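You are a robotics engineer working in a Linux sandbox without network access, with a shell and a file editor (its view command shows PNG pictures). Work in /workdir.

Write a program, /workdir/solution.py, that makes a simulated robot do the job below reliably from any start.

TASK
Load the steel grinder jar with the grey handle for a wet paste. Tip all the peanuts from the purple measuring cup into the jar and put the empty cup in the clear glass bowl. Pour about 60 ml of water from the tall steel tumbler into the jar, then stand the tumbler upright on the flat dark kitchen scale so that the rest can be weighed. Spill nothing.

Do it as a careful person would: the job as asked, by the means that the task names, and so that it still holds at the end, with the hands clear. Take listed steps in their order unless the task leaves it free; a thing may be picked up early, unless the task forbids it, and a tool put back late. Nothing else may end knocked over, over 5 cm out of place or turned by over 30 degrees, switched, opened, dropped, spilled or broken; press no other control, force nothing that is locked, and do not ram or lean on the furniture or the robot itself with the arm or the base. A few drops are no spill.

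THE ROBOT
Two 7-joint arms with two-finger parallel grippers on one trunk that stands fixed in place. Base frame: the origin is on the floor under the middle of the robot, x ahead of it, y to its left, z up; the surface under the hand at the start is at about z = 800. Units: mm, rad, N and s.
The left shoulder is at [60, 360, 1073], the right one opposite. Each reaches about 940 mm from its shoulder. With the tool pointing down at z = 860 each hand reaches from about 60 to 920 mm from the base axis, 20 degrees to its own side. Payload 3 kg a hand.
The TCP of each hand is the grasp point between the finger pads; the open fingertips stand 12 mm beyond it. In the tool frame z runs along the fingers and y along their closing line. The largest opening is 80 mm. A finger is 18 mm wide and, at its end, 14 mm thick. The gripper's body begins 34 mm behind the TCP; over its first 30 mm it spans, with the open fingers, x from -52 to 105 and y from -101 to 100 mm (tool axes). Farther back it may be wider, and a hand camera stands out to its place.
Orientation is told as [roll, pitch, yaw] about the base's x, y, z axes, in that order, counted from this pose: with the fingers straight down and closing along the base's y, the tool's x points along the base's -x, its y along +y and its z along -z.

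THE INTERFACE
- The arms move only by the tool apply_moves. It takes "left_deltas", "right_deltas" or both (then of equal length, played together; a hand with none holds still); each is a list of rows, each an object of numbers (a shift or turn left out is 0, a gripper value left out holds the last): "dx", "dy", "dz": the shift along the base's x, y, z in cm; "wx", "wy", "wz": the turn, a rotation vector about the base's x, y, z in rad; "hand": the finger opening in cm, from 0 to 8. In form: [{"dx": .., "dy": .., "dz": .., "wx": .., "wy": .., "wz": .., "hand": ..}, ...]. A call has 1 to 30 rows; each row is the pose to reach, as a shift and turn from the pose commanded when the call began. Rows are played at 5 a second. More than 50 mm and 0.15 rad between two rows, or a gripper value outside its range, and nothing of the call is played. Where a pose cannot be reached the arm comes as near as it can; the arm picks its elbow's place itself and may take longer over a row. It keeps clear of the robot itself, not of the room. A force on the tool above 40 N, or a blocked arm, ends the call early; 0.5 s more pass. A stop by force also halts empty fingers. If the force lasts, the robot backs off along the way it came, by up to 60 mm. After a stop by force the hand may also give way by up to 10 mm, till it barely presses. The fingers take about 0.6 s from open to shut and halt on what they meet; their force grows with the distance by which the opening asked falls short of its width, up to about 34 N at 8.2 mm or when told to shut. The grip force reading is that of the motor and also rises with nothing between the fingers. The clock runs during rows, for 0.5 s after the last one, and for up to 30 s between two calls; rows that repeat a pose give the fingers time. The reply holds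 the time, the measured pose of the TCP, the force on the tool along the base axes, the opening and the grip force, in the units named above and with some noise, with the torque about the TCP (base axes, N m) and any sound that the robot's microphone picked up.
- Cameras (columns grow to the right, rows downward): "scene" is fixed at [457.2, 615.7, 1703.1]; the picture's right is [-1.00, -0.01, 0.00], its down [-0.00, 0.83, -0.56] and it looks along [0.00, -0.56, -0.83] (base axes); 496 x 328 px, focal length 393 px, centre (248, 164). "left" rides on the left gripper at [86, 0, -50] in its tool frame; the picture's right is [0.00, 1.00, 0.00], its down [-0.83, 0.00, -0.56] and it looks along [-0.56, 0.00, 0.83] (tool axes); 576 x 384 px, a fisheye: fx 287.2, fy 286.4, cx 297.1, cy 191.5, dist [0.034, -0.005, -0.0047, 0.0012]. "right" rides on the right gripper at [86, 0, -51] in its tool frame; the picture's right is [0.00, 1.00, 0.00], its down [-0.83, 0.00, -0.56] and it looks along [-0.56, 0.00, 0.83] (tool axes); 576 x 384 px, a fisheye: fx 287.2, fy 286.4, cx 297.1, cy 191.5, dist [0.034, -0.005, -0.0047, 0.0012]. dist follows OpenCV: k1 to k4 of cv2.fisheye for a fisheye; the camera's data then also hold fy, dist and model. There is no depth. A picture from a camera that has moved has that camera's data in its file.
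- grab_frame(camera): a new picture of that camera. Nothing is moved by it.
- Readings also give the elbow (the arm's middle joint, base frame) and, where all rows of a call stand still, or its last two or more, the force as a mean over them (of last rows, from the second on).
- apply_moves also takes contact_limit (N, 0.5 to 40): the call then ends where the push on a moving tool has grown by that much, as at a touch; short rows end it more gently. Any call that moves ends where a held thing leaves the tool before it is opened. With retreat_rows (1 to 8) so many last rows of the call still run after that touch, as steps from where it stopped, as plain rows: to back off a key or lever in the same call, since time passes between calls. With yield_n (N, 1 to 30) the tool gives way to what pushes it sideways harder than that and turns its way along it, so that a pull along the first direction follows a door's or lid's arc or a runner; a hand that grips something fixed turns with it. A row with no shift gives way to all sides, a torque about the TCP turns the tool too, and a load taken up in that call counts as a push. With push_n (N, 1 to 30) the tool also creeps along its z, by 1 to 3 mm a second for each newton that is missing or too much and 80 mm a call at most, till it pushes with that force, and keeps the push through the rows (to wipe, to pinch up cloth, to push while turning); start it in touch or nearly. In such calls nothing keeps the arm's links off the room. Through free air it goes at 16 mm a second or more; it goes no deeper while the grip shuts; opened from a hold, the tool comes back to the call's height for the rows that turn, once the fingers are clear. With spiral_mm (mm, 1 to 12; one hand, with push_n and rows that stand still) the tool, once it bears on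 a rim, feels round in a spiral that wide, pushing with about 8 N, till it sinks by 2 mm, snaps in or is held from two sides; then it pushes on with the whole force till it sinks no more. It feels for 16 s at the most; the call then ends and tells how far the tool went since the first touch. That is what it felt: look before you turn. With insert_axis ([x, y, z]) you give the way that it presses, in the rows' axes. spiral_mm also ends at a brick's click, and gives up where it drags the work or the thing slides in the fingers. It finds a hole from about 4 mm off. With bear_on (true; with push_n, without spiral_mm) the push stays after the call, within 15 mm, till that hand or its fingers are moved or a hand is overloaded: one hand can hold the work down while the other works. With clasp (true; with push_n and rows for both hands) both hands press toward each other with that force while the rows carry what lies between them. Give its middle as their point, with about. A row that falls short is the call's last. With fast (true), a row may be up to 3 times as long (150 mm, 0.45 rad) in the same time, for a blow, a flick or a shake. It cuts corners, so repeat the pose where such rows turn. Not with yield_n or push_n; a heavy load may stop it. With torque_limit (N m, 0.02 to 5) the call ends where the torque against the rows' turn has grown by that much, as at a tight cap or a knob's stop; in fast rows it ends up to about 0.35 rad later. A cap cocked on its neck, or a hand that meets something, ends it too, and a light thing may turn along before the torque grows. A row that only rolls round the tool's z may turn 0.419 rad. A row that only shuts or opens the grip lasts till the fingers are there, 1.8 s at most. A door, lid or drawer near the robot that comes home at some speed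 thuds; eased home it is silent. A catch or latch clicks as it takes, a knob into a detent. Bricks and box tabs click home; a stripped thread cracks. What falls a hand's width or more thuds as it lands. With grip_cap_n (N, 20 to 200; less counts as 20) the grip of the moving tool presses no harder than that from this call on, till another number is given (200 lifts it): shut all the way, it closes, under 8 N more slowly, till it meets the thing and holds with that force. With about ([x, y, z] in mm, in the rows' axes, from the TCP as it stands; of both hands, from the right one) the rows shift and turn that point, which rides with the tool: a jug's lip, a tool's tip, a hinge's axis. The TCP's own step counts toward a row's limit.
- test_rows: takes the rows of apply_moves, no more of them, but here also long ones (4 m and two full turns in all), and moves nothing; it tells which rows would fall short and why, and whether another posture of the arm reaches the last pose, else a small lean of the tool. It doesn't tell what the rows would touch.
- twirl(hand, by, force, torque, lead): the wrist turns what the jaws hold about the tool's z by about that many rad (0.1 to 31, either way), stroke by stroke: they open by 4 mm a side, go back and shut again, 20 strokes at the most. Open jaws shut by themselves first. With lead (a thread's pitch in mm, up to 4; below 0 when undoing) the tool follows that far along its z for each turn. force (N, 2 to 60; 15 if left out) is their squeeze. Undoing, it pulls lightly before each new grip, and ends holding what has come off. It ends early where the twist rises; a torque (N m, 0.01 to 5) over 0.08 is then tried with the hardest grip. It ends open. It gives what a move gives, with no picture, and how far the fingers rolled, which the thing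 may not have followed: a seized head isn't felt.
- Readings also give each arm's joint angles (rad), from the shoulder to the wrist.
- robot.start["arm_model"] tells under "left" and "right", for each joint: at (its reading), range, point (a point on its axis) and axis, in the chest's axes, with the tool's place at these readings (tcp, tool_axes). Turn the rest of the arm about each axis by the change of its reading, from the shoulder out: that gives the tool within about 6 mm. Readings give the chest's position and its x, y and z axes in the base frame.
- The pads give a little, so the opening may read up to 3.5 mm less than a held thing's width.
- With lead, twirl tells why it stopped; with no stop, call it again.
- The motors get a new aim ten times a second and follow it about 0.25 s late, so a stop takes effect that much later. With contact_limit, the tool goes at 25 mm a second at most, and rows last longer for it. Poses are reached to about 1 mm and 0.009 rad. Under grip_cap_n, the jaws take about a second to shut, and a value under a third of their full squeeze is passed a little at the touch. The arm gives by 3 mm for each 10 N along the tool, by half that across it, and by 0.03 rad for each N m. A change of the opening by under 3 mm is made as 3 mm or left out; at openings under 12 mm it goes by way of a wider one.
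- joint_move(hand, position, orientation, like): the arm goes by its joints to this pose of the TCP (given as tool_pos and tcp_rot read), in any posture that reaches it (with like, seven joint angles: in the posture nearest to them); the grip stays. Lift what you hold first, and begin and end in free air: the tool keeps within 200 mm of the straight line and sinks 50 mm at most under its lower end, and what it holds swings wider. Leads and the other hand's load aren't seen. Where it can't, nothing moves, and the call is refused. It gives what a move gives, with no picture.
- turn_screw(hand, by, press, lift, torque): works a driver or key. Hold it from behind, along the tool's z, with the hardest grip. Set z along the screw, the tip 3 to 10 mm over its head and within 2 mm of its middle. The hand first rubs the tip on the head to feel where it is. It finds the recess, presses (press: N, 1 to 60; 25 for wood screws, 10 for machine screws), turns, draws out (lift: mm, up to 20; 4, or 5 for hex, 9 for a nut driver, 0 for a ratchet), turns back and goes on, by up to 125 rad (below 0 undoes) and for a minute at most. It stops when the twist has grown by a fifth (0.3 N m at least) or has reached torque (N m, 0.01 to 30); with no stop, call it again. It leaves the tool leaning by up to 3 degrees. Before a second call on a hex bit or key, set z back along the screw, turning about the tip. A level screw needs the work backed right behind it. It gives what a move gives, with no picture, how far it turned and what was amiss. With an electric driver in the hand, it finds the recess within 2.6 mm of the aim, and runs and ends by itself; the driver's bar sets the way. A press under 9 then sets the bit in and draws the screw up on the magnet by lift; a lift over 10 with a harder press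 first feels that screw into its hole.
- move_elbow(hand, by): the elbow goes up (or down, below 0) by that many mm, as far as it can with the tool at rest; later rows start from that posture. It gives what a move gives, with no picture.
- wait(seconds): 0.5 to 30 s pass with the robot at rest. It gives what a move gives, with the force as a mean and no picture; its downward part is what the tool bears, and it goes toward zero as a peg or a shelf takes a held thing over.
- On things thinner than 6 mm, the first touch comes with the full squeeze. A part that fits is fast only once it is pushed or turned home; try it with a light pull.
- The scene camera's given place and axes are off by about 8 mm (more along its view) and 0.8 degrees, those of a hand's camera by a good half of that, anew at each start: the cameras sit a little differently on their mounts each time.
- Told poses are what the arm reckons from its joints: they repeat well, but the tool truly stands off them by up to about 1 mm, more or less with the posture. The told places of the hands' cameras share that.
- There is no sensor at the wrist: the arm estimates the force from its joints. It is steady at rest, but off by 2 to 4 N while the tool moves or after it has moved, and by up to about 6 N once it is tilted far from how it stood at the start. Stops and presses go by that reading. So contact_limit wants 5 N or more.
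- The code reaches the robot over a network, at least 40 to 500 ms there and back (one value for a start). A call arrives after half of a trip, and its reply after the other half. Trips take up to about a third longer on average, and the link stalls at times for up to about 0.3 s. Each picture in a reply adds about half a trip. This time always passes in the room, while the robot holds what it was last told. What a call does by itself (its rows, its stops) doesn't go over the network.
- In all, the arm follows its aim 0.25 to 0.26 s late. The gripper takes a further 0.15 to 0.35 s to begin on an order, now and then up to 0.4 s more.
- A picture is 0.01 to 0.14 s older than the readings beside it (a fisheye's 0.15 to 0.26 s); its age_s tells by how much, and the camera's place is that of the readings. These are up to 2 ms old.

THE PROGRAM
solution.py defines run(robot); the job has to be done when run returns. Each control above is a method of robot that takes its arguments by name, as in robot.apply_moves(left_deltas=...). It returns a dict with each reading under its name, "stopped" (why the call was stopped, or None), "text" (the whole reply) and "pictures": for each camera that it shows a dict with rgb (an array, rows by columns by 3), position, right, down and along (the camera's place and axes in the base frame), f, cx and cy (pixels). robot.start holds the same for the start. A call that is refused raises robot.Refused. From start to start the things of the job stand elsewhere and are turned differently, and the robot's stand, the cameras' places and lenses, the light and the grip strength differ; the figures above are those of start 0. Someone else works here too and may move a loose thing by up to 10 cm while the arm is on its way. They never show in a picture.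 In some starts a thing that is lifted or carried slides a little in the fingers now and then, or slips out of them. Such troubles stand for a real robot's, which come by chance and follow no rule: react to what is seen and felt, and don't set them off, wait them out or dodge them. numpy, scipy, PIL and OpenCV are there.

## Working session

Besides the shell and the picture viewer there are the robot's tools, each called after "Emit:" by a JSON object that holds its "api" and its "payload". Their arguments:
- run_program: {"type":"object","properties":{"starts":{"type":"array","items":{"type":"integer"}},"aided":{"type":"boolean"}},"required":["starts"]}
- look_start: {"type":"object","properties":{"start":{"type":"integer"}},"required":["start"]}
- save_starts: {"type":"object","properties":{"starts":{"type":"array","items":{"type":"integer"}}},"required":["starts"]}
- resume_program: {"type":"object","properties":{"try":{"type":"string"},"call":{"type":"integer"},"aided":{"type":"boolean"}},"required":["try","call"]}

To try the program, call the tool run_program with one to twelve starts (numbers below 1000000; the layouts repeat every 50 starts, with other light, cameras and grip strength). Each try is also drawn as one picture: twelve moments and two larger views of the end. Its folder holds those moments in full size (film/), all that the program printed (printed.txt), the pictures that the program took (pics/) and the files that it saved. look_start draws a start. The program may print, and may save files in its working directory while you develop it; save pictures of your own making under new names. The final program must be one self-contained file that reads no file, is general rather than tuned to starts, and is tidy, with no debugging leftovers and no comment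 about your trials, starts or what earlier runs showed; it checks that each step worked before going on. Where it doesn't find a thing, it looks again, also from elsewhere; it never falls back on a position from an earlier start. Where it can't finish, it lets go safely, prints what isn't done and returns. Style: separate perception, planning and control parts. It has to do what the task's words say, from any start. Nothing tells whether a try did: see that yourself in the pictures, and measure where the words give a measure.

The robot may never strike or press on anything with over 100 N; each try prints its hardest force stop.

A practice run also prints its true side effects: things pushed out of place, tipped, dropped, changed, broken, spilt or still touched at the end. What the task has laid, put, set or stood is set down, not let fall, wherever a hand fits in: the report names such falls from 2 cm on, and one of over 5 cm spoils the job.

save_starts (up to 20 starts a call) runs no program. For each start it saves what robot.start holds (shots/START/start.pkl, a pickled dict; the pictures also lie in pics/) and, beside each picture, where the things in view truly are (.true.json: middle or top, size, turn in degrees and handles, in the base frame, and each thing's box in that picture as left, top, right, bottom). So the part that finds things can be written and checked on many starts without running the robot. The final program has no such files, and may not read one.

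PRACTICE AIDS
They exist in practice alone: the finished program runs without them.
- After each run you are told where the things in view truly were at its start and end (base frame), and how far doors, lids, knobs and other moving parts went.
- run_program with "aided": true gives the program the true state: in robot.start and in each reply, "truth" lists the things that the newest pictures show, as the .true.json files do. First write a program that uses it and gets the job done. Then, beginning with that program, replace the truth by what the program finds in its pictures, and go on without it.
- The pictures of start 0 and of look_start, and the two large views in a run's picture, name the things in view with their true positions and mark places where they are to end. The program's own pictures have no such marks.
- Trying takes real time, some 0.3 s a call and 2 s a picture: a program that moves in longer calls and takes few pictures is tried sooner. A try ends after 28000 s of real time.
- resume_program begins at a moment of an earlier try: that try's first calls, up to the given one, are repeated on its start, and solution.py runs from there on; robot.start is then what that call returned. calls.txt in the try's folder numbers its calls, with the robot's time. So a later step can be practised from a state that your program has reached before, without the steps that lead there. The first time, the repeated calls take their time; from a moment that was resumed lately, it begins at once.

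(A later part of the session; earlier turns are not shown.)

View /tmp/m1.png

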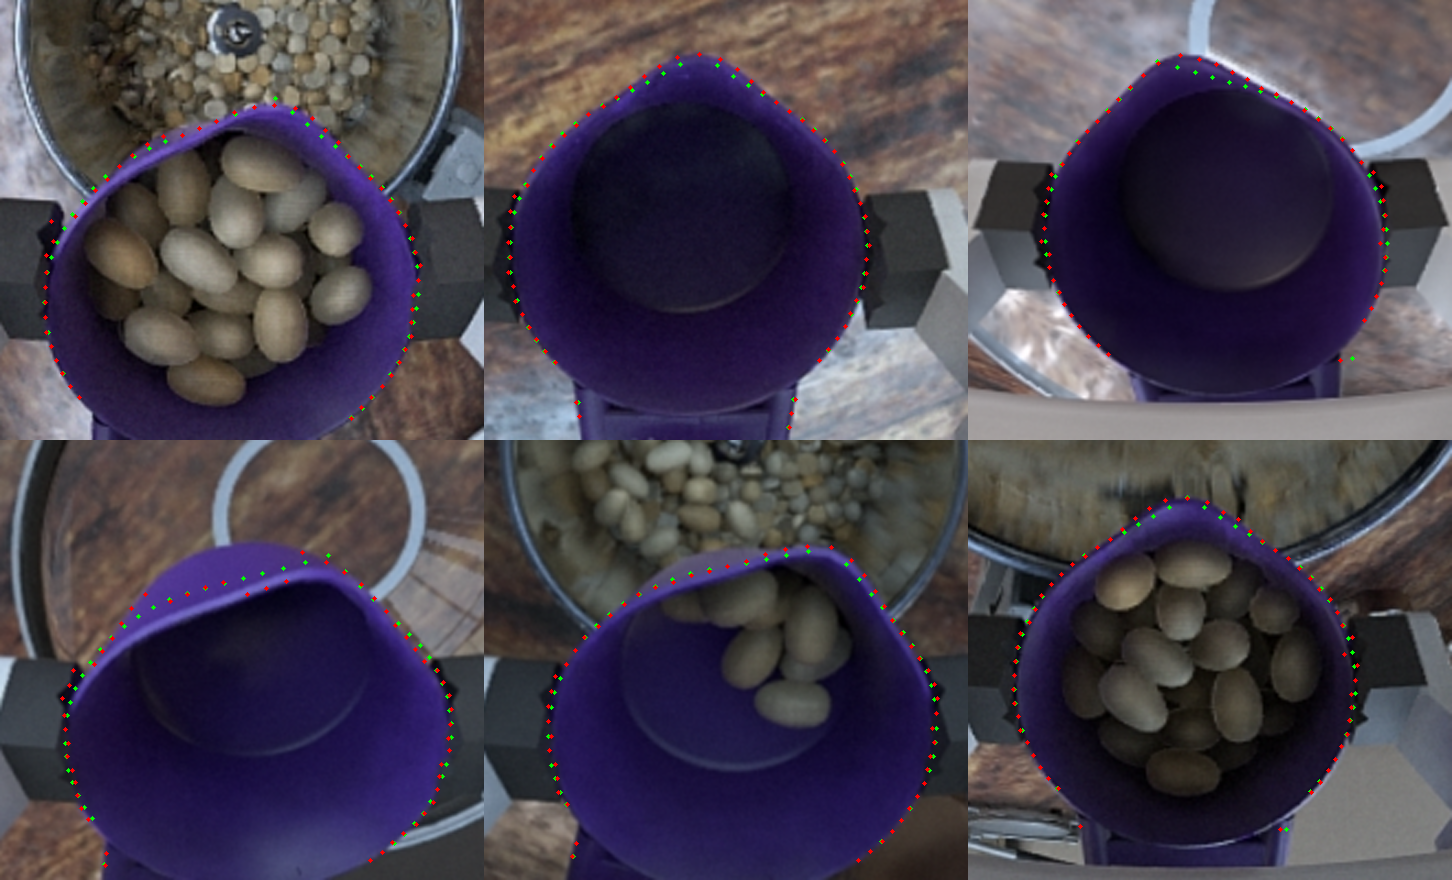

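```bash
cd /workdir && wc -l src/*.py dev/x_debug.py && cat src/a_geometry.py && cat dev/build.sh && cat dev/sub.py
```

```text
  178 src/a_geometry.py
  404 src/b_perception.py
  519 src/c_planning.py
  431 src/d_control.py
   70 dev/x_debug.py
 1602 total
"""Load the grinder jar: peanuts from the measuring cup, then 60 ml of water from the tumbler.

Geometry    poses, and the shapes of the hand and of the things
Perception  camera calibration, finding the things, the pose of a held vessel, its contents
Planning    arm model, clearances, and the choice of arm, grasp, pour and set-down
Control     motions of the arms, and the steps of the job with their checks

Lengths are in mm, angles in rad, volumes in ml. A pose is a 4 x 4 matrix in the base frame.
"""
from copy import copy
from dataclasses import dataclass, replace
from functools import cache
from itertools import combinations, islice, product

import cv2
import numpy as np
from scipy import ndimage, signal
from scipy.optimize import least_squares
from scipy.spatial.transform import Rotation

# ======================================================================================
# Geometry
# ======================================================================================

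DEG = np.pi / 180
TABLE = 800.0
TABLE_FRONT = 410.0  # from this x on there surely is a table under a vessel
DOSE = 60.0
OPEN = 80.0
TOOL_DOWN = np.diag([-1.0, 1.0, -1.0, 1.0])


def shift(x=0.0, y=0.0, z=0.0):
    """Translations; like the rotations below it takes numbers or arrays of them."""
    offset = np.stack(np.broadcast_arrays(x, y, z), -1)
    pose = np.tile(np.eye(4), offset.shape[:-1] + (1, 1))
    pose[..., :3, 3] = offset
    return pose


def plane_turn(angle, i, j):
    pose = np.tile(np.eye(4), np.shape(angle) + (1, 1))
    pose[..., i, i] = pose[..., j, j] = np.cos(angle)
    pose[..., j, i] = np.sin(angle)
    pose[..., i, j] = -np.sin(angle)
    return pose


def turn_x(angle):
    return plane_turn(angle, 1, 2)


def turn_y(angle):
    return plane_turn(angle, 2, 0)


def turn_z(angle):
    return plane_turn(angle, 0, 1)


def twist(values):
    """The pose given by a shift and a rotation vector."""
    pose = shift(*values[:3])
    pose[:3, :3] = Rotation.from_rotvec(values[3:]).as_matrix()
    return pose


def apply(pose, points):
    return points @ np.swapaxes(pose[..., :3, :3], -1, -2) + pose[..., None, :3, 3]


def difference(start, end):
    """Shift and rotation vector, in the base's axes, that lead from one pose to another."""
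    turn = Rotation.from_matrix(end[:3, :3] @ start[:3, :3].T).as_rotvec()
    return end[:3, 3] - start[:3, 3], turn


def blend(start, end, share):
    move, turn = difference(start, end)
    pose = shift(*(start[:3, 3] + share * move))
    pose[:3, :3] = Rotation.from_rotvec(share * turn).as_matrix() @ start[:3, :3]
    return pose


def distance(a, b):
    return float(np.linalg.norm(a[:3, 3] - b[:3, 3]))


def heading(pose):
    return np.arctan2(-pose[..., 0, 1], pose[..., 1, 1])


def wrap(angle):
    return (angle + np.pi) % (2 * np.pi) - np.pi


def standing(x, y, yaw=0.0):
    """The pose of a thing that stands on the table."""
    return shift(x, y, TABLE) @ turn_z(yaw)


def leaning(lean):
    """The tool pointing down and by `lean` toward +x, with its camera on the +x side."""
    return turn_y(-lean) @ np.diag([1.0, -1.0, -1.0, 1.0])


def ring(radius, z, count):
    angle = np.arange(count) * 2 * np.pi / count
    return np.stack([radius * np.cos(angle), radius * np.sin(angle), np.full(count, z)], -1)


def lattice(*ranges):
    return np.array(list(product(*ranges)), float)


# Each thing's frame lies on its axis, at its foot. The cup's spout and the jar's handle point
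# along +x, the cup's handle and the scale's display lie toward -x.
RIM = {  # radius and height of the middle of the rim
    "cup": (28.5, 35.0), "tumbler": (35.3, 94.2), "jar": (56.0, 102.0), "bowl": (94.5, 87.0)}
HANDLE_HEIGHT = 31.0
SCALE_HALF = (110.0, 85.0)
SCALE_HEIGHT = 18.0
PAN_OFFSET = 18.0
BOWL_FLOOR = 5.5
FOOT = {"cup": 23.0, "tumbler": 32.0}  # radius
WALL_SLOPE = 0.038

SURFACE = {
    "jar": np.vstack([ring(58, 104, 72), ring(55, 80, 24), ring(53, 55, 24), ring(64, 28, 24),
                      lattice(range(60, 115, 9), (-14, 0, 14), (112,)),
                      lattice((75, 105), (-14, 14), (30, 50, 70, 90))]),
    "tumbler": np.vstack([ring(36, 95, 36), ring(35, 70, 18), ring(34, 45, 18), ring(33, 20, 18)]),
    "bowl": np.vstack([ring(96.5, 88, 90), ring(93, 89, 90), ring(91, 62, 45), ring(79, 36, 36),
                       ring(60, 14, 24)]),
    "cup": np.vstack([ring(30, 35, 18), lattice(range(-97, -30, 13), (-17, 17), (34,))]),
    "scale": lattice(range(-110, 111, 20), range(-85, 86, 17), (SCALE_HEIGHT,)),
}
FOOTPRINT = {  # upright cylinders that enclose a thing: place along its x, radius, height
    "jar": [(0, 66, 104), (88, 30, 112)], "tumbler": [(0, 36, 95)], "bowl": [(0, 97, 89)],
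    "cup": [(0, 33, 35), (-48, 22, 35), (-80, 20, 35)], "scale": []}


def handle_half_width(x):
    return 18.7 + 0.07 * (x + 23)


def inner_radius(z):
    """Of the tumbler, at a height over its foot; its wall rounds off into the floor."""
    return 31.15 + WALL_SLOPE * z - (6 - np.sqrt(36 - np.clip(7 - z, 0, 6) ** 2))


def water_volume(level):
    z = np.linspace(1, level, 200)
    return np.pi * np.mean(inner_radius(z) ** 2) * (level - 1) / 1000


def water_kept(tilt):
    """The most that the tumbler holds at a tilt; the water stands a little over the lip."""
    z = np.linspace(1, 95, 200)
    radius = inner_radius(z)
    edge = np.clip((radius[-1] - ((95 - z) * np.cos(tilt) + 1.8) / np.sin(tilt)) / radius, -1, 1)
    return np.mean(radius ** 2 * (np.arccos(edge) - edge * np.sqrt(1 - edge ** 2))) * 94 / 1000


def hand_boxes(opening):
    """Lower and upper corners of the boxes that make up the hand, in the tool frame."""
    gap = opening / 2
    return np.array([
        [(-9, gap, -11), (9, gap + 15, 12)], [(-9, -gap - 15, -11), (9, -gap, 12)],
        [(-11, gap, -37), (11, gap + 27, -11)], [(-11, -gap - 27, -37), (11, -gap, -11)],
        [(-20, -101, -66), (20, 101, -37)], [(-30, -103, -110), (30, 103, -66)],
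        [(-52, -19, -86), (-20, 19, -44)], [(30, -10, -110), (80, 10, -72)],
        [(73, -22, -89), (108, 22, -52)], [(-50, -50, -160), (70, 50, -110)]], float)


def box_corners(boxes):
    return np.vstack([lattice(*box.T) for box in boxes])

cd /workdir; cat src/[a-d]_*.py dev/x_debug.py > solution.py; python3 -m pyflakes solution.py 2>/dev/null | head; python3 -c "compile(open('/workdir/solution.py').read(),'s','exec')"
def sub(p,*pairs):
    s=open(p).read()
    for a,b in pairs:
        assert s.count(a)==1,(p,a,s.count(a))
        s=s.replace(a,b)
    open(p,'w').write(s)
A,B,C,D=['/workdir/src/'+n+'.py' for n in('a_geometry','b_perception','c_planning','d_control')]
```

```bash
cd /workdir && sed -n 1,420p src/b_perception.py
```

```text
# ======================================================================================
# Perception
# ======================================================================================

WHOLE_TABLE = np.array([(170.0, -720.0), (1030.0, 580.0)])


def blur(image, sigma):
    return cv2.GaussianBlur(np.asarray(image, np.float32), (0, 0), sigma)


def plane_grid(low, high, z, step):
    x, y = np.meshgrid(*(np.arange(a, b + step / 2, step) for a, b in zip(low, high)), indexing="ij")
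    return np.stack([x, y, np.full(x.shape, z)], -1)


class View:
    """A picture of a hand's fisheye camera; `mount` corrects the camera's told pose."""

    def __init__(self, picture, tool, opening, mount):
        axes = Rotation.from_matrix(np.transpose([picture[key] for key in ("right", "down", "along")]))
        self.told = twist(np.r_[picture["position"], axes.as_rotvec()])
        self.pose, self.tool = self.told @ twist(mount), tool
        self.focal = np.array([picture["f"], picture["fy"]])
        self.centre = np.array([picture["cx"], picture["cy"]])
        self.distortion = np.r_[picture["dist"][::-1], 1.0]
        red, green, blue = np.moveaxis(np.asarray(picture["rgb"], np.float32), -1, 0)
        self.grey = (red + green + blue) / 3
        self.purple = np.clip(((blue - green) / (blue + green + 20) - 0.08) / 0.25, 0, 1) * (red > green - 3)
        self.tan = blur((np.minimum(red, green) - blue) / (green + blue + 20), 1.5)
        self.boxes = hand_boxes(opening)
        self.boxes[4] += [[-3], [3]]
        self.clear = self.past(self.boxes[:5])

    def project(self, points):
        local = (points - self.pose[:3, 3]) @ self.pose[:3, :3]
        off_axis = np.hypot(local[..., 0], local[..., 1]) + 1e-9
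        angle = np.minimum(np.arctan2(off_axis, local[..., 2]), 1.5)
        scale = angle * np.polyval(self.distortion, angle ** 2) / off_axis
        return local[..., :2] * scale[..., None] * self.focal + self.centre

    def rays(self, pixels):
        flat = (pixels - self.centre) / self.focal
        angle = radius = np.linalg.norm(flat, axis=-1, keepdims=True) + 1e-9
        for _ in range(4):
            angle = radius / np.polyval(self.distortion, angle ** 2)
        return np.concatenate([flat * np.sin(angle) / radius, np.cos(angle)], -1) @ self.pose[:3, :3].T

    def on_table(self, pixels):
        rays = self.rays(pixels)
        return self.pose[:2, 3] + rays[:, :2] * (TABLE - self.pose[2, 3]) / rays[:, 2:]

    def sample(self, points, *images):
        pixels = self.project(points).astype(np.float32).reshape(len(points), -1, 2)
        return [cv2.remap(image, pixels, None, cv2.INTER_LINEAR).reshape(points.shape[:-1]) for image in images]

    def past(self, boxes):
        """1 where the picture shows the room, 0 at its border and on these boxes of the hand."""
        rows, columns = self.grey.shape
        pixels = np.stack(np.meshgrid(np.arange(1.5, columns, 4), np.arange(1.5, rows, 4)), -1)
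        origin = (self.pose[:3, 3] - self.tool[:3, 3]) @ self.tool[:3, :3]
        rays = self.rays(pixels) @ self.tool[:3, :3] + 1e-12
        clear = np.linalg.norm(pixels - self.centre, axis=-1) < 1.06 * self.focal[0]
        for box in boxes:
            reach = (box[:, None, None] - origin) / rays
            clear &= np.maximum(reach.min(0).max(-1), 0) > reach.max(0).min(-1)
        clear[[0, -1]] = clear[:, [0, -1]] = False
        return cv2.resize(clear.astype(np.float32), (columns, rows))

    def with_fingers(self):
        """This view with the fingers left in, for a vessel that shows in front of them."""
        view = copy(self)
        view.clear = self.past(self.boxes[4:5])
        return view

    def without(self, name, pose):
        """This view without the part that a held vessel covers."""
        view = copy(self)
        view.clear = self.clear.copy()
        radius, height = RIM[name]
        parts = [np.vstack([ring(radius + (5 if name == "cup" else 2.5), height, 36), ring(radius, 0, 36)])]
        if name == "cup":
            parts.append(lattice(range(-100, -10, 20), (-21, 21), (HANDLE_HEIGHT,)))
        for part in parts:
            cv2.fillConvexPoly(view.clear, cv2.convexHull(self.project(apply(pose, part)).astype(np.int32)), 0)
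        return view


def table_matches(first, second, reach):
    """Pixels of two views that show the same bits of the table's grain."""
    step, half = 1.4, 14
    grid = plane_grid(*WHOLE_TABLE, TABLE, step)
    grains, usable = [], True
    for view in (first, second):
        grey, clear = view.sample(grid, np.log(view.grey + 10), view.clear)
        grains.append(blur(grey, 0.8) - blur(grey, 4))
        usable &= ndimage.minimum_filter(clear, 2 * half + 9) > 0.9
    far = half + reach
    pairs = []
    for i, j in product(*(range(far, size - far, 16) for size in usable.shape)):
        if not usable[i, j]:
            continue
        fit = cv2.matchTemplate(grains[1][i - far:i + far + 1, j - far:j + far + 1],
                                grains[0][i - half:i + half + 1, j - half:j + half + 1], cv2.TM_CCOEFF_NORMED)
        u, v = np.unravel_index(fit.argmax(), fit.shape)
        if fit[u, v] > 0.65 and 0 < min(u, v) and max(u, v) < 2 * reach:
            offset = [u + peak_offset(*fit[u - 1:u + 2, v]) - reach, v + peak_offset(*fit[u, v - 1:v + 2]) - reach, 0]
            pairs.append([grid[i, j], grid[i, j] + step * np.array(offset)])
    pairs = np.reshape(pairs, (-1, 2, 3))
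    return first.project(pairs[:, 0]), second.project(pairs[:, 1])


def peak_offset(before, top, after):
    return 0.5 * (before - after) / np.minimum(before - 2 * top + after, -1e-9)


def calibrate(views, mount):
    """The mount correction with which the views of one camera agree on the table, or None."""
    spread = np.array([4, 4, 4, 0.008, 0.008, 0.008])

    def misfit(trial, matches):
        for view in views:
            view.pose = view.told @ twist(trial)
        return np.concatenate([(a.on_table(in_a) - b.on_table(in_b)).ravel() for a, b, (in_a, in_b) in matches]
                              + [0.3 * trial / spread])

    for reach in (16, 4):
        matches = [(a, b, table_matches(a, b, reach)) for a, b in combinations(views, 2)]
        fit = least_squares(misfit, mount, x_scale=spread, loss="soft_l1", f_scale=0.3, args=(matches,))
        mount = fit.x
    return mount if np.sum(np.abs(misfit(mount, matches)) < 0.7) > 100 else None


def box_depth(x, y, half_x, half_y):
    return np.minimum(half_x - np.abs(x), half_y - np.abs(y))


def appearance(name, view, grid, step):
    """Maps, over a level plane, of the traits that mark a thing, and of how well they are seen."""
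    offset = grid - view.pose[:3, 3]
    height = max(-offset[0, 0, 2], 1.0)
    pixel_size = (offset ** 2).sum(-1) / (height * view.focal[0])
    image = view.purple if name == "cup" else view.grey
    plane, clear = view.sample(grid, blur(image, min(0.35 * step * view.focal[0] / height, 2.5)), view.clear)
    steep = np.linalg.norm(offset, axis=-1) < 2.5 * height
    weight = ndimage.minimum_filter(clear, 5) * np.clip((3.6 - pixel_size) / 1.5, 0, 2) * steep

    def relative(values):
        return values / max(np.percentile(values[weight > 0], 70) if weight.any() else 0, 0.1)

    if name == "cup":
        return [plane], weight
    if name == "scale":
        grain = blur(np.abs(blur(plane, 0.5) - blur(plane, 1.2)), 1.0)
        return [np.clip(1.7 - 4.5 * relative(grain), 0, 1)], weight
    slope_x, slope_y = np.gradient(np.log(plane + 25))
    slope = slope_x + 1j * slope_y
    edge_direction = ndimage.gaussian_filter(slope ** 2, 0.8) / (blur(np.abs(slope) ** 2, 0.8) + 0.06 ** 2)
    return [edge_direction, np.clip(2 * relative(plane) - 1.3, 0, 1)], weight


def template(name, around, yaw):
    """Regions around a turned thing, each with a trait and the factor by which it speaks for the thing."""
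    x, y, _ = np.moveaxis(around @ turn_z(yaw)[:3, :3], -1, 0)
    radius = np.hypot(x, y)
    if name == "scale":
        depth = box_depth(x, y, *SCALE_HALF)
        printed = np.maximum(box_depth(x + 83, y + 15, 16, 48), box_depth(x - 92, y, 6, 23))
        return [((depth > 7) & (depth < 28) & (printed < -6), 0, 1),
                ((depth < 1) & (depth > -18) | (printed > 0), 0, -1)]
    if name == "cup":
        depth = np.maximum(RIM[name][0] - radius, box_depth(x + 58, y, 38, handle_half_width(x)))
        return [((depth > 0) & (depth < 4.5), 0, 1), ((depth < -3) & (depth > -10), 0, -0.8)]
    regions = [(np.abs(radius - RIM[name][0]) < 1.6, 0, np.exp(-2j * (np.arctan2(y, x) + yaw)))]
    if name == "tumbler":
        regions.append(((radius > 18) & (radius < 32), 1, -0.8))
    return regions


def search(name, views, area, yaws):
    """The pose within an area that fits a standing thing best, its score and its share in view."""
    step, size, level = {"cup": (2.0, 55, 33), "scale": (3.0, 56, SCALE_HEIGHT), "tumbler": (1.5, 50, 94),
                         "jar": (1.5, 42, 102), "bowl": (2.0, 52, 87)}[name]
    grid = plane_grid(area[0] - size * step, area[1] + size * step, TABLE + level, step)
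    traits, weights = map(np.array, zip(*(appearance(name, view, grid, step) for view in views)))
    seen = np.minimum(weights.sum(0), 1)
    traits = (traits * weights[:, None]).sum(0) / np.maximum(weights.sum(0), 1)
    around = plane_grid([-size * step] * 2, [size * step] * 2, 0, step)
    best = None, -np.inf, 0
    for yaw in yaws:
        score, shares = 0, []
        for region, trait, factor in template(name, around, yaw):
            share = signal.correlate(seen, region / region.sum(), "valid", "fft")
            total = signal.correlate(traits[trait], np.conj(factor) * region / region.sum(), "valid", "fft")
            score += total.real / (share + 0.02 if shares else np.maximum(0.75 * share + 0.25, 0.5))
            shares.append(share)
        peak = np.unravel_index(score.argmax(), score.shape)
        if score[peak] > best[1]:
            best = standing(*grid[size:, size:][peak][:2], yaw), score[peak], shares[0][peak]
    return best


def rim_contour(radius, z, count=90):
    return ring(radius, z, count), ring(1, 0, count)


def cup_contour():
    angle = np.arange(-130, 131, 5) * DEG
    spout = np.abs(angle) < 30 * DEG
    facing = np.where(spout, np.sign(angle) * 30 * DEG, angle)
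    radius = RIM["cup"][0] / np.cos(np.where(spout, 30 * DEG - np.abs(angle), 0))
    rows = [(r * np.cos(a), r * np.sin(a), 34.3, np.cos(f), np.sin(f), 0) for r, a, f in zip(radius, angle, facing)]
    rows += [(x, side * handle_half_width(x), 32.5, -0.07, side, 0) for x, side in product(range(-84, -26, 3), (-1, 1))]
    rows += [(x, y, 32.5, -1, 0, 0) for x, y in product((-43.3, -96.2), range(-5, 6, 2))]
    return np.hsplit(np.array(rows), 2)


CONTOUR = {"cup": cup_contour(), "tumbler": rim_contour(34.3, 94.4, 240),
           "jar": rim_contour(*RIM["jar"]), "bowl": rim_contour(*RIM["bowl"])}


def edge_profiles(view, image, points, normals, reach):
    """The image's slope across a contour, and which of the contour's points are in the clear."""
    offsets = np.linspace(-reach, reach, 41)
    profile, clear = view.sample(points[:, None] + offsets[:, None] * normals[:, None], image, view.clear)
    return ndimage.gaussian_filter1d(profile, max(1, 8 / reach), order=1), offsets, clear[:, 8:-8].min(1) > 0.9


def strongest(response, offsets):
    peak = response[:, 1:-1].argmax(1) + 1
    around = np.take_along_axis(response, peak[:, None] + [-1, 0, 1], 1).T
    return offsets[peak] + np.clip(peak_offset(*around), -1, 1) * (offsets[1] - offsets[0])


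def edge_rays(name, view, pose, reach):
    """Rays to the edges that a view shows near a thing's contour."""
    points, normals = CONTOUR[name]
    places, across = apply(pose, points), normals @ pose[:3, :3].T
    image = {"cup": -view.purple, "tumbler": -1 / (view.grey + 25)}.get(name, np.sqrt(view.grey))
    response, offsets, seen = edge_profiles(view, image, places, across, reach)
    if name == "tumbler":
        response = ndimage.gaussian_filter1d(response, 2.5, axis=0, mode="wrap")
    elif name != "cup":
        response = ndimage.gaussian_filter1d(np.abs(response), 35 / reach)
    rays = places + strongest(response, offsets)[:, None] * across - view.pose[:3, 3]
    seen &= -rays @ pose[:3, 2] > 0.5 * np.linalg.norm(rays, axis=1)
    return np.stack(np.broadcast_arrays(points, normals, view.pose[:3, 3], rays))[:, seen]


def refine(name, views, pose_of, spread, reaches):
    """Fit a contour to the edges in the views.

    `pose_of` makes a pose of values that are expected within `spread` of zero. Gives the pose,
    the share of the contour that is in view, and the share of that which lies on an edge.
    """
    spread = np.array(spread, float)

    def misfit(values, points, normals, origins, rays):
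        inverse = np.linalg.inv(pose_of(values))
        origins, rays = apply(inverse, origins), rays @ inverse[:3, :3].T
        hits = origins + rays * (points[:, 2:] - origins[:, 2:]) / rays[:, 2:]
        return np.r_[((hits - points) * normals).sum(1), 0.5 * values / spread]

    values = np.zeros(len(spread))
    for reach in reaches:
        edges = np.concatenate([edge_rays(name, view, pose_of(values), reach) for view in views], 1)
        fit = least_squares(misfit, values, x_scale=spread, loss="cauchy", f_scale=reach / 8, args=tuple(edges))
        values = fit.x
    on_edge = np.abs(fit.fun[:-len(spread)]) < reaches[-1] / 4
    return pose_of(values), len(on_edge) / len(CONTOUR[name][0]), on_edge.sum() / max(len(on_edge), 1)


def jar_with_handle(views, jar):
    """The jar turned toward the pale bar that is the top of its handle, if that shows."""
    yaws = np.arange(0, 360, 3) * DEG
    points = apply(jar @ turn_z(yaws), lattice(range(64, 101, 4), (-14.5, -6, 6, 14.5), (110,)))
    total = count = 0
    for view in views:
        grey, clear = view.sample(points.reshape(len(yaws), -1, 4, 3), np.log(view.grey + 25), view.clear)
        seen = clear.min(-1) > 0.9
        contrast = grey[..., 1:3].min(-1) - grey[..., ::3].max(-1)
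        total += (np.clip(contrast, -0.1, 0.3) * seen).sum(1)
        count += seen.sum(1)
    score = total / (count + 5)
    return jar @ turn_z(yaws[score.argmax()]) if score.max() > 0.08 else None


def standing_fit(name, views, coarse):
    if name not in CONTOUR:
        return coarse
    spread = (5, 5, 0.1 if name == "cup" else 1e-4)
    return refine(name, views, lambda v: coarse @ shift(*v[:2]) @ turn_z(v[2]), spread, (9, 6, 5))[0]


def yaw_range(name, middle, most):
    return middle + np.arange(-most, most + 1, 6) * DEG if name in ("cup", "scale") else [middle]


def locate(name, views, last=None):
    """The pose of a standing thing, sought around where it last was or else anywhere, or None."""
    area = WHOLE_TABLE if last is None else last[:2, 3] + [[-130], [130]]
    pose, score, _ = search(name, views, area, yaw_range(name, 0, 180))
    DBG.append((name,'locate',score))
    if score < (0.5 if name == "cup" else 0.58):
        return None
    pose = standing_fit(name, views, pose)
    return jar_with_handle(views, pose) if name == "jar" else pose


def confirm(name, view, last):
    """The thing's pose if it shows about where it last was, else None; and whether it is gone."""
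    pose, score, seen = search(name, [view], last[:2, 3] + [[-9], [9]], yaw_range(name, heading(last), 6))
    DBG.append((name,'confirm',score,seen))
    if score < 0.45:
        return None, seen > 0.6 and score < 0.35
    return standing_fit(name, [view], pose), False


def held_pose(name, view, expected):
    """The pose of a vessel that may have slid between the pads, or None if it does not show."""
    view = view.with_fingers()
    in_tool = np.linalg.inv(view.tool) @ expected
    spread = (5, 1, 5) + (0.1 if name == "cup" else 1e-4,) * 3

    def pose_of(values):
        return view.tool @ twist(values) @ in_tool

    for reaches in ((4, 2.5, 2.5), (14, 9, 6, 4, 2.5)):
        pose, seen, fits = refine(name, [view], pose_of, spread, reaches)
        DBG.append((seen,fits))
        if seen > 0.4 and fits > 0.65:
            return pose
    return None


def water_disc(view, tumbler, pitches):
    """The tumbler's pose and the water's level in it, from the pale disc of the surface.

    The disc's size tells the level, and its place within the rim how far the tumbler leans.
    """
    height = RIM["tumbler"][1]
    outward = ring(1, 0, 120)
    image = -np.log(view.grey + 10)

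    def pitched(pitch):
        return tumbler @ shift(z=height) @ turn_y(pitch) @ shift(z=-height)

    def edges(level, pitch, reach):
        pose = pitched(pitch)
        points = outward * inner_radius(level)
        points[:, 2] = level - points @ pose[2, :3] / pose[2, 2]
        response, offsets, seen = edge_profiles(view, image, apply(pose, points), outward @ pose[:3, :3].T, reach)
        to_camera = (np.linalg.inv(pose) @ view.pose)[:3, 3] - points
        at_rim = points + to_camera * (height - points[:, 2:]) / to_camera[:, 2:]
        seen &= np.hypot(at_rim[:, 0], at_rim[:, 1]) < inner_radius(height) - 3
        return response[seen], offsets, outward[seen], to_camera[:, 2].mean()

    def support(guess):
        response = edges(*guess, 3.0)[0]
        return np.clip(response[:, 13:28].max(1), 0, 0.04).sum() / max(len(response), 50)

    level, pitch = max(product(np.arange(8.0, 86.0, 2.5), pitches), key=support)
    for reach in (3.0, 2.0, 2.0, 2.0):
        response, offsets, normals, depth = edges(level, pitch, reach)
        if len(normals) < 30:
            return None
        found = strongest(response, offsets)
        fit = least_squares(lambda x: normals[:, :2] @ x[:2] + x[2] - found, np.zeros(3), loss="cauchy", f_scale=0.2)
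        pitch -= fit.x[0] / max(height - level, 15)
        level = np.clip(level + fit.x[2] / (WALL_SLOPE + inner_radius(level) / depth), 4, 90)
    DBG.append(np.mean(np.abs(fit.fun) < 0.4))
    return (pitched(pitch), level) if np.mean(np.abs(fit.fun) < 0.4) > 0.6 else None


def measure_water(view, tumbler):
    """The pose of the held, upright tumbler and the volume of its water, or None."""
    for pitches in (np.arange(-14, 15, 2) * DEG, [0.0]):
        tumbler = held_pose("tumbler", view, tumbler)
        disc = None if tumbler is None else water_disc(view.with_fingers(), tumbler, pitches)
        if disc is None:
            return None
        tumbler, level = disc
    return tumbler, water_volume(level)


def peanuts_show(view, cup):
    """Whether anything of a peanut's colour and of some size is seen within the cup's rim."""
    disc = plane_grid((-26, -26), (26, 26), RIM["cup"][1], 1.0)
    tan = view.sample(apply(cup, disc), view.tan)[0]
    DBG.append(np.sum((tan > 0.02) & (np.hypot(disc[..., 0], disc[..., 1]) < 25)))
    return np.sum((tan > 0.02) & (np.hypot(disc[..., 0], disc[..., 1]) < 25)) > 12


def cup_shows_in(view, bowl):
    floor = plane_grid((-70, -70), (70, 70), 35.0, 2.0)
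    purple = view.sample(apply(bowl, floor), view.purple)[0]
    return 4 * purple[np.hypot(floor[..., 0], floor[..., 1]) < 70].sum() > 1500


def tumbler_shows_at(view, place):
    pose = held_pose("tumbler", view, place)
    return pose is not None and distance(pose, place) < 20
DBG=[]
```

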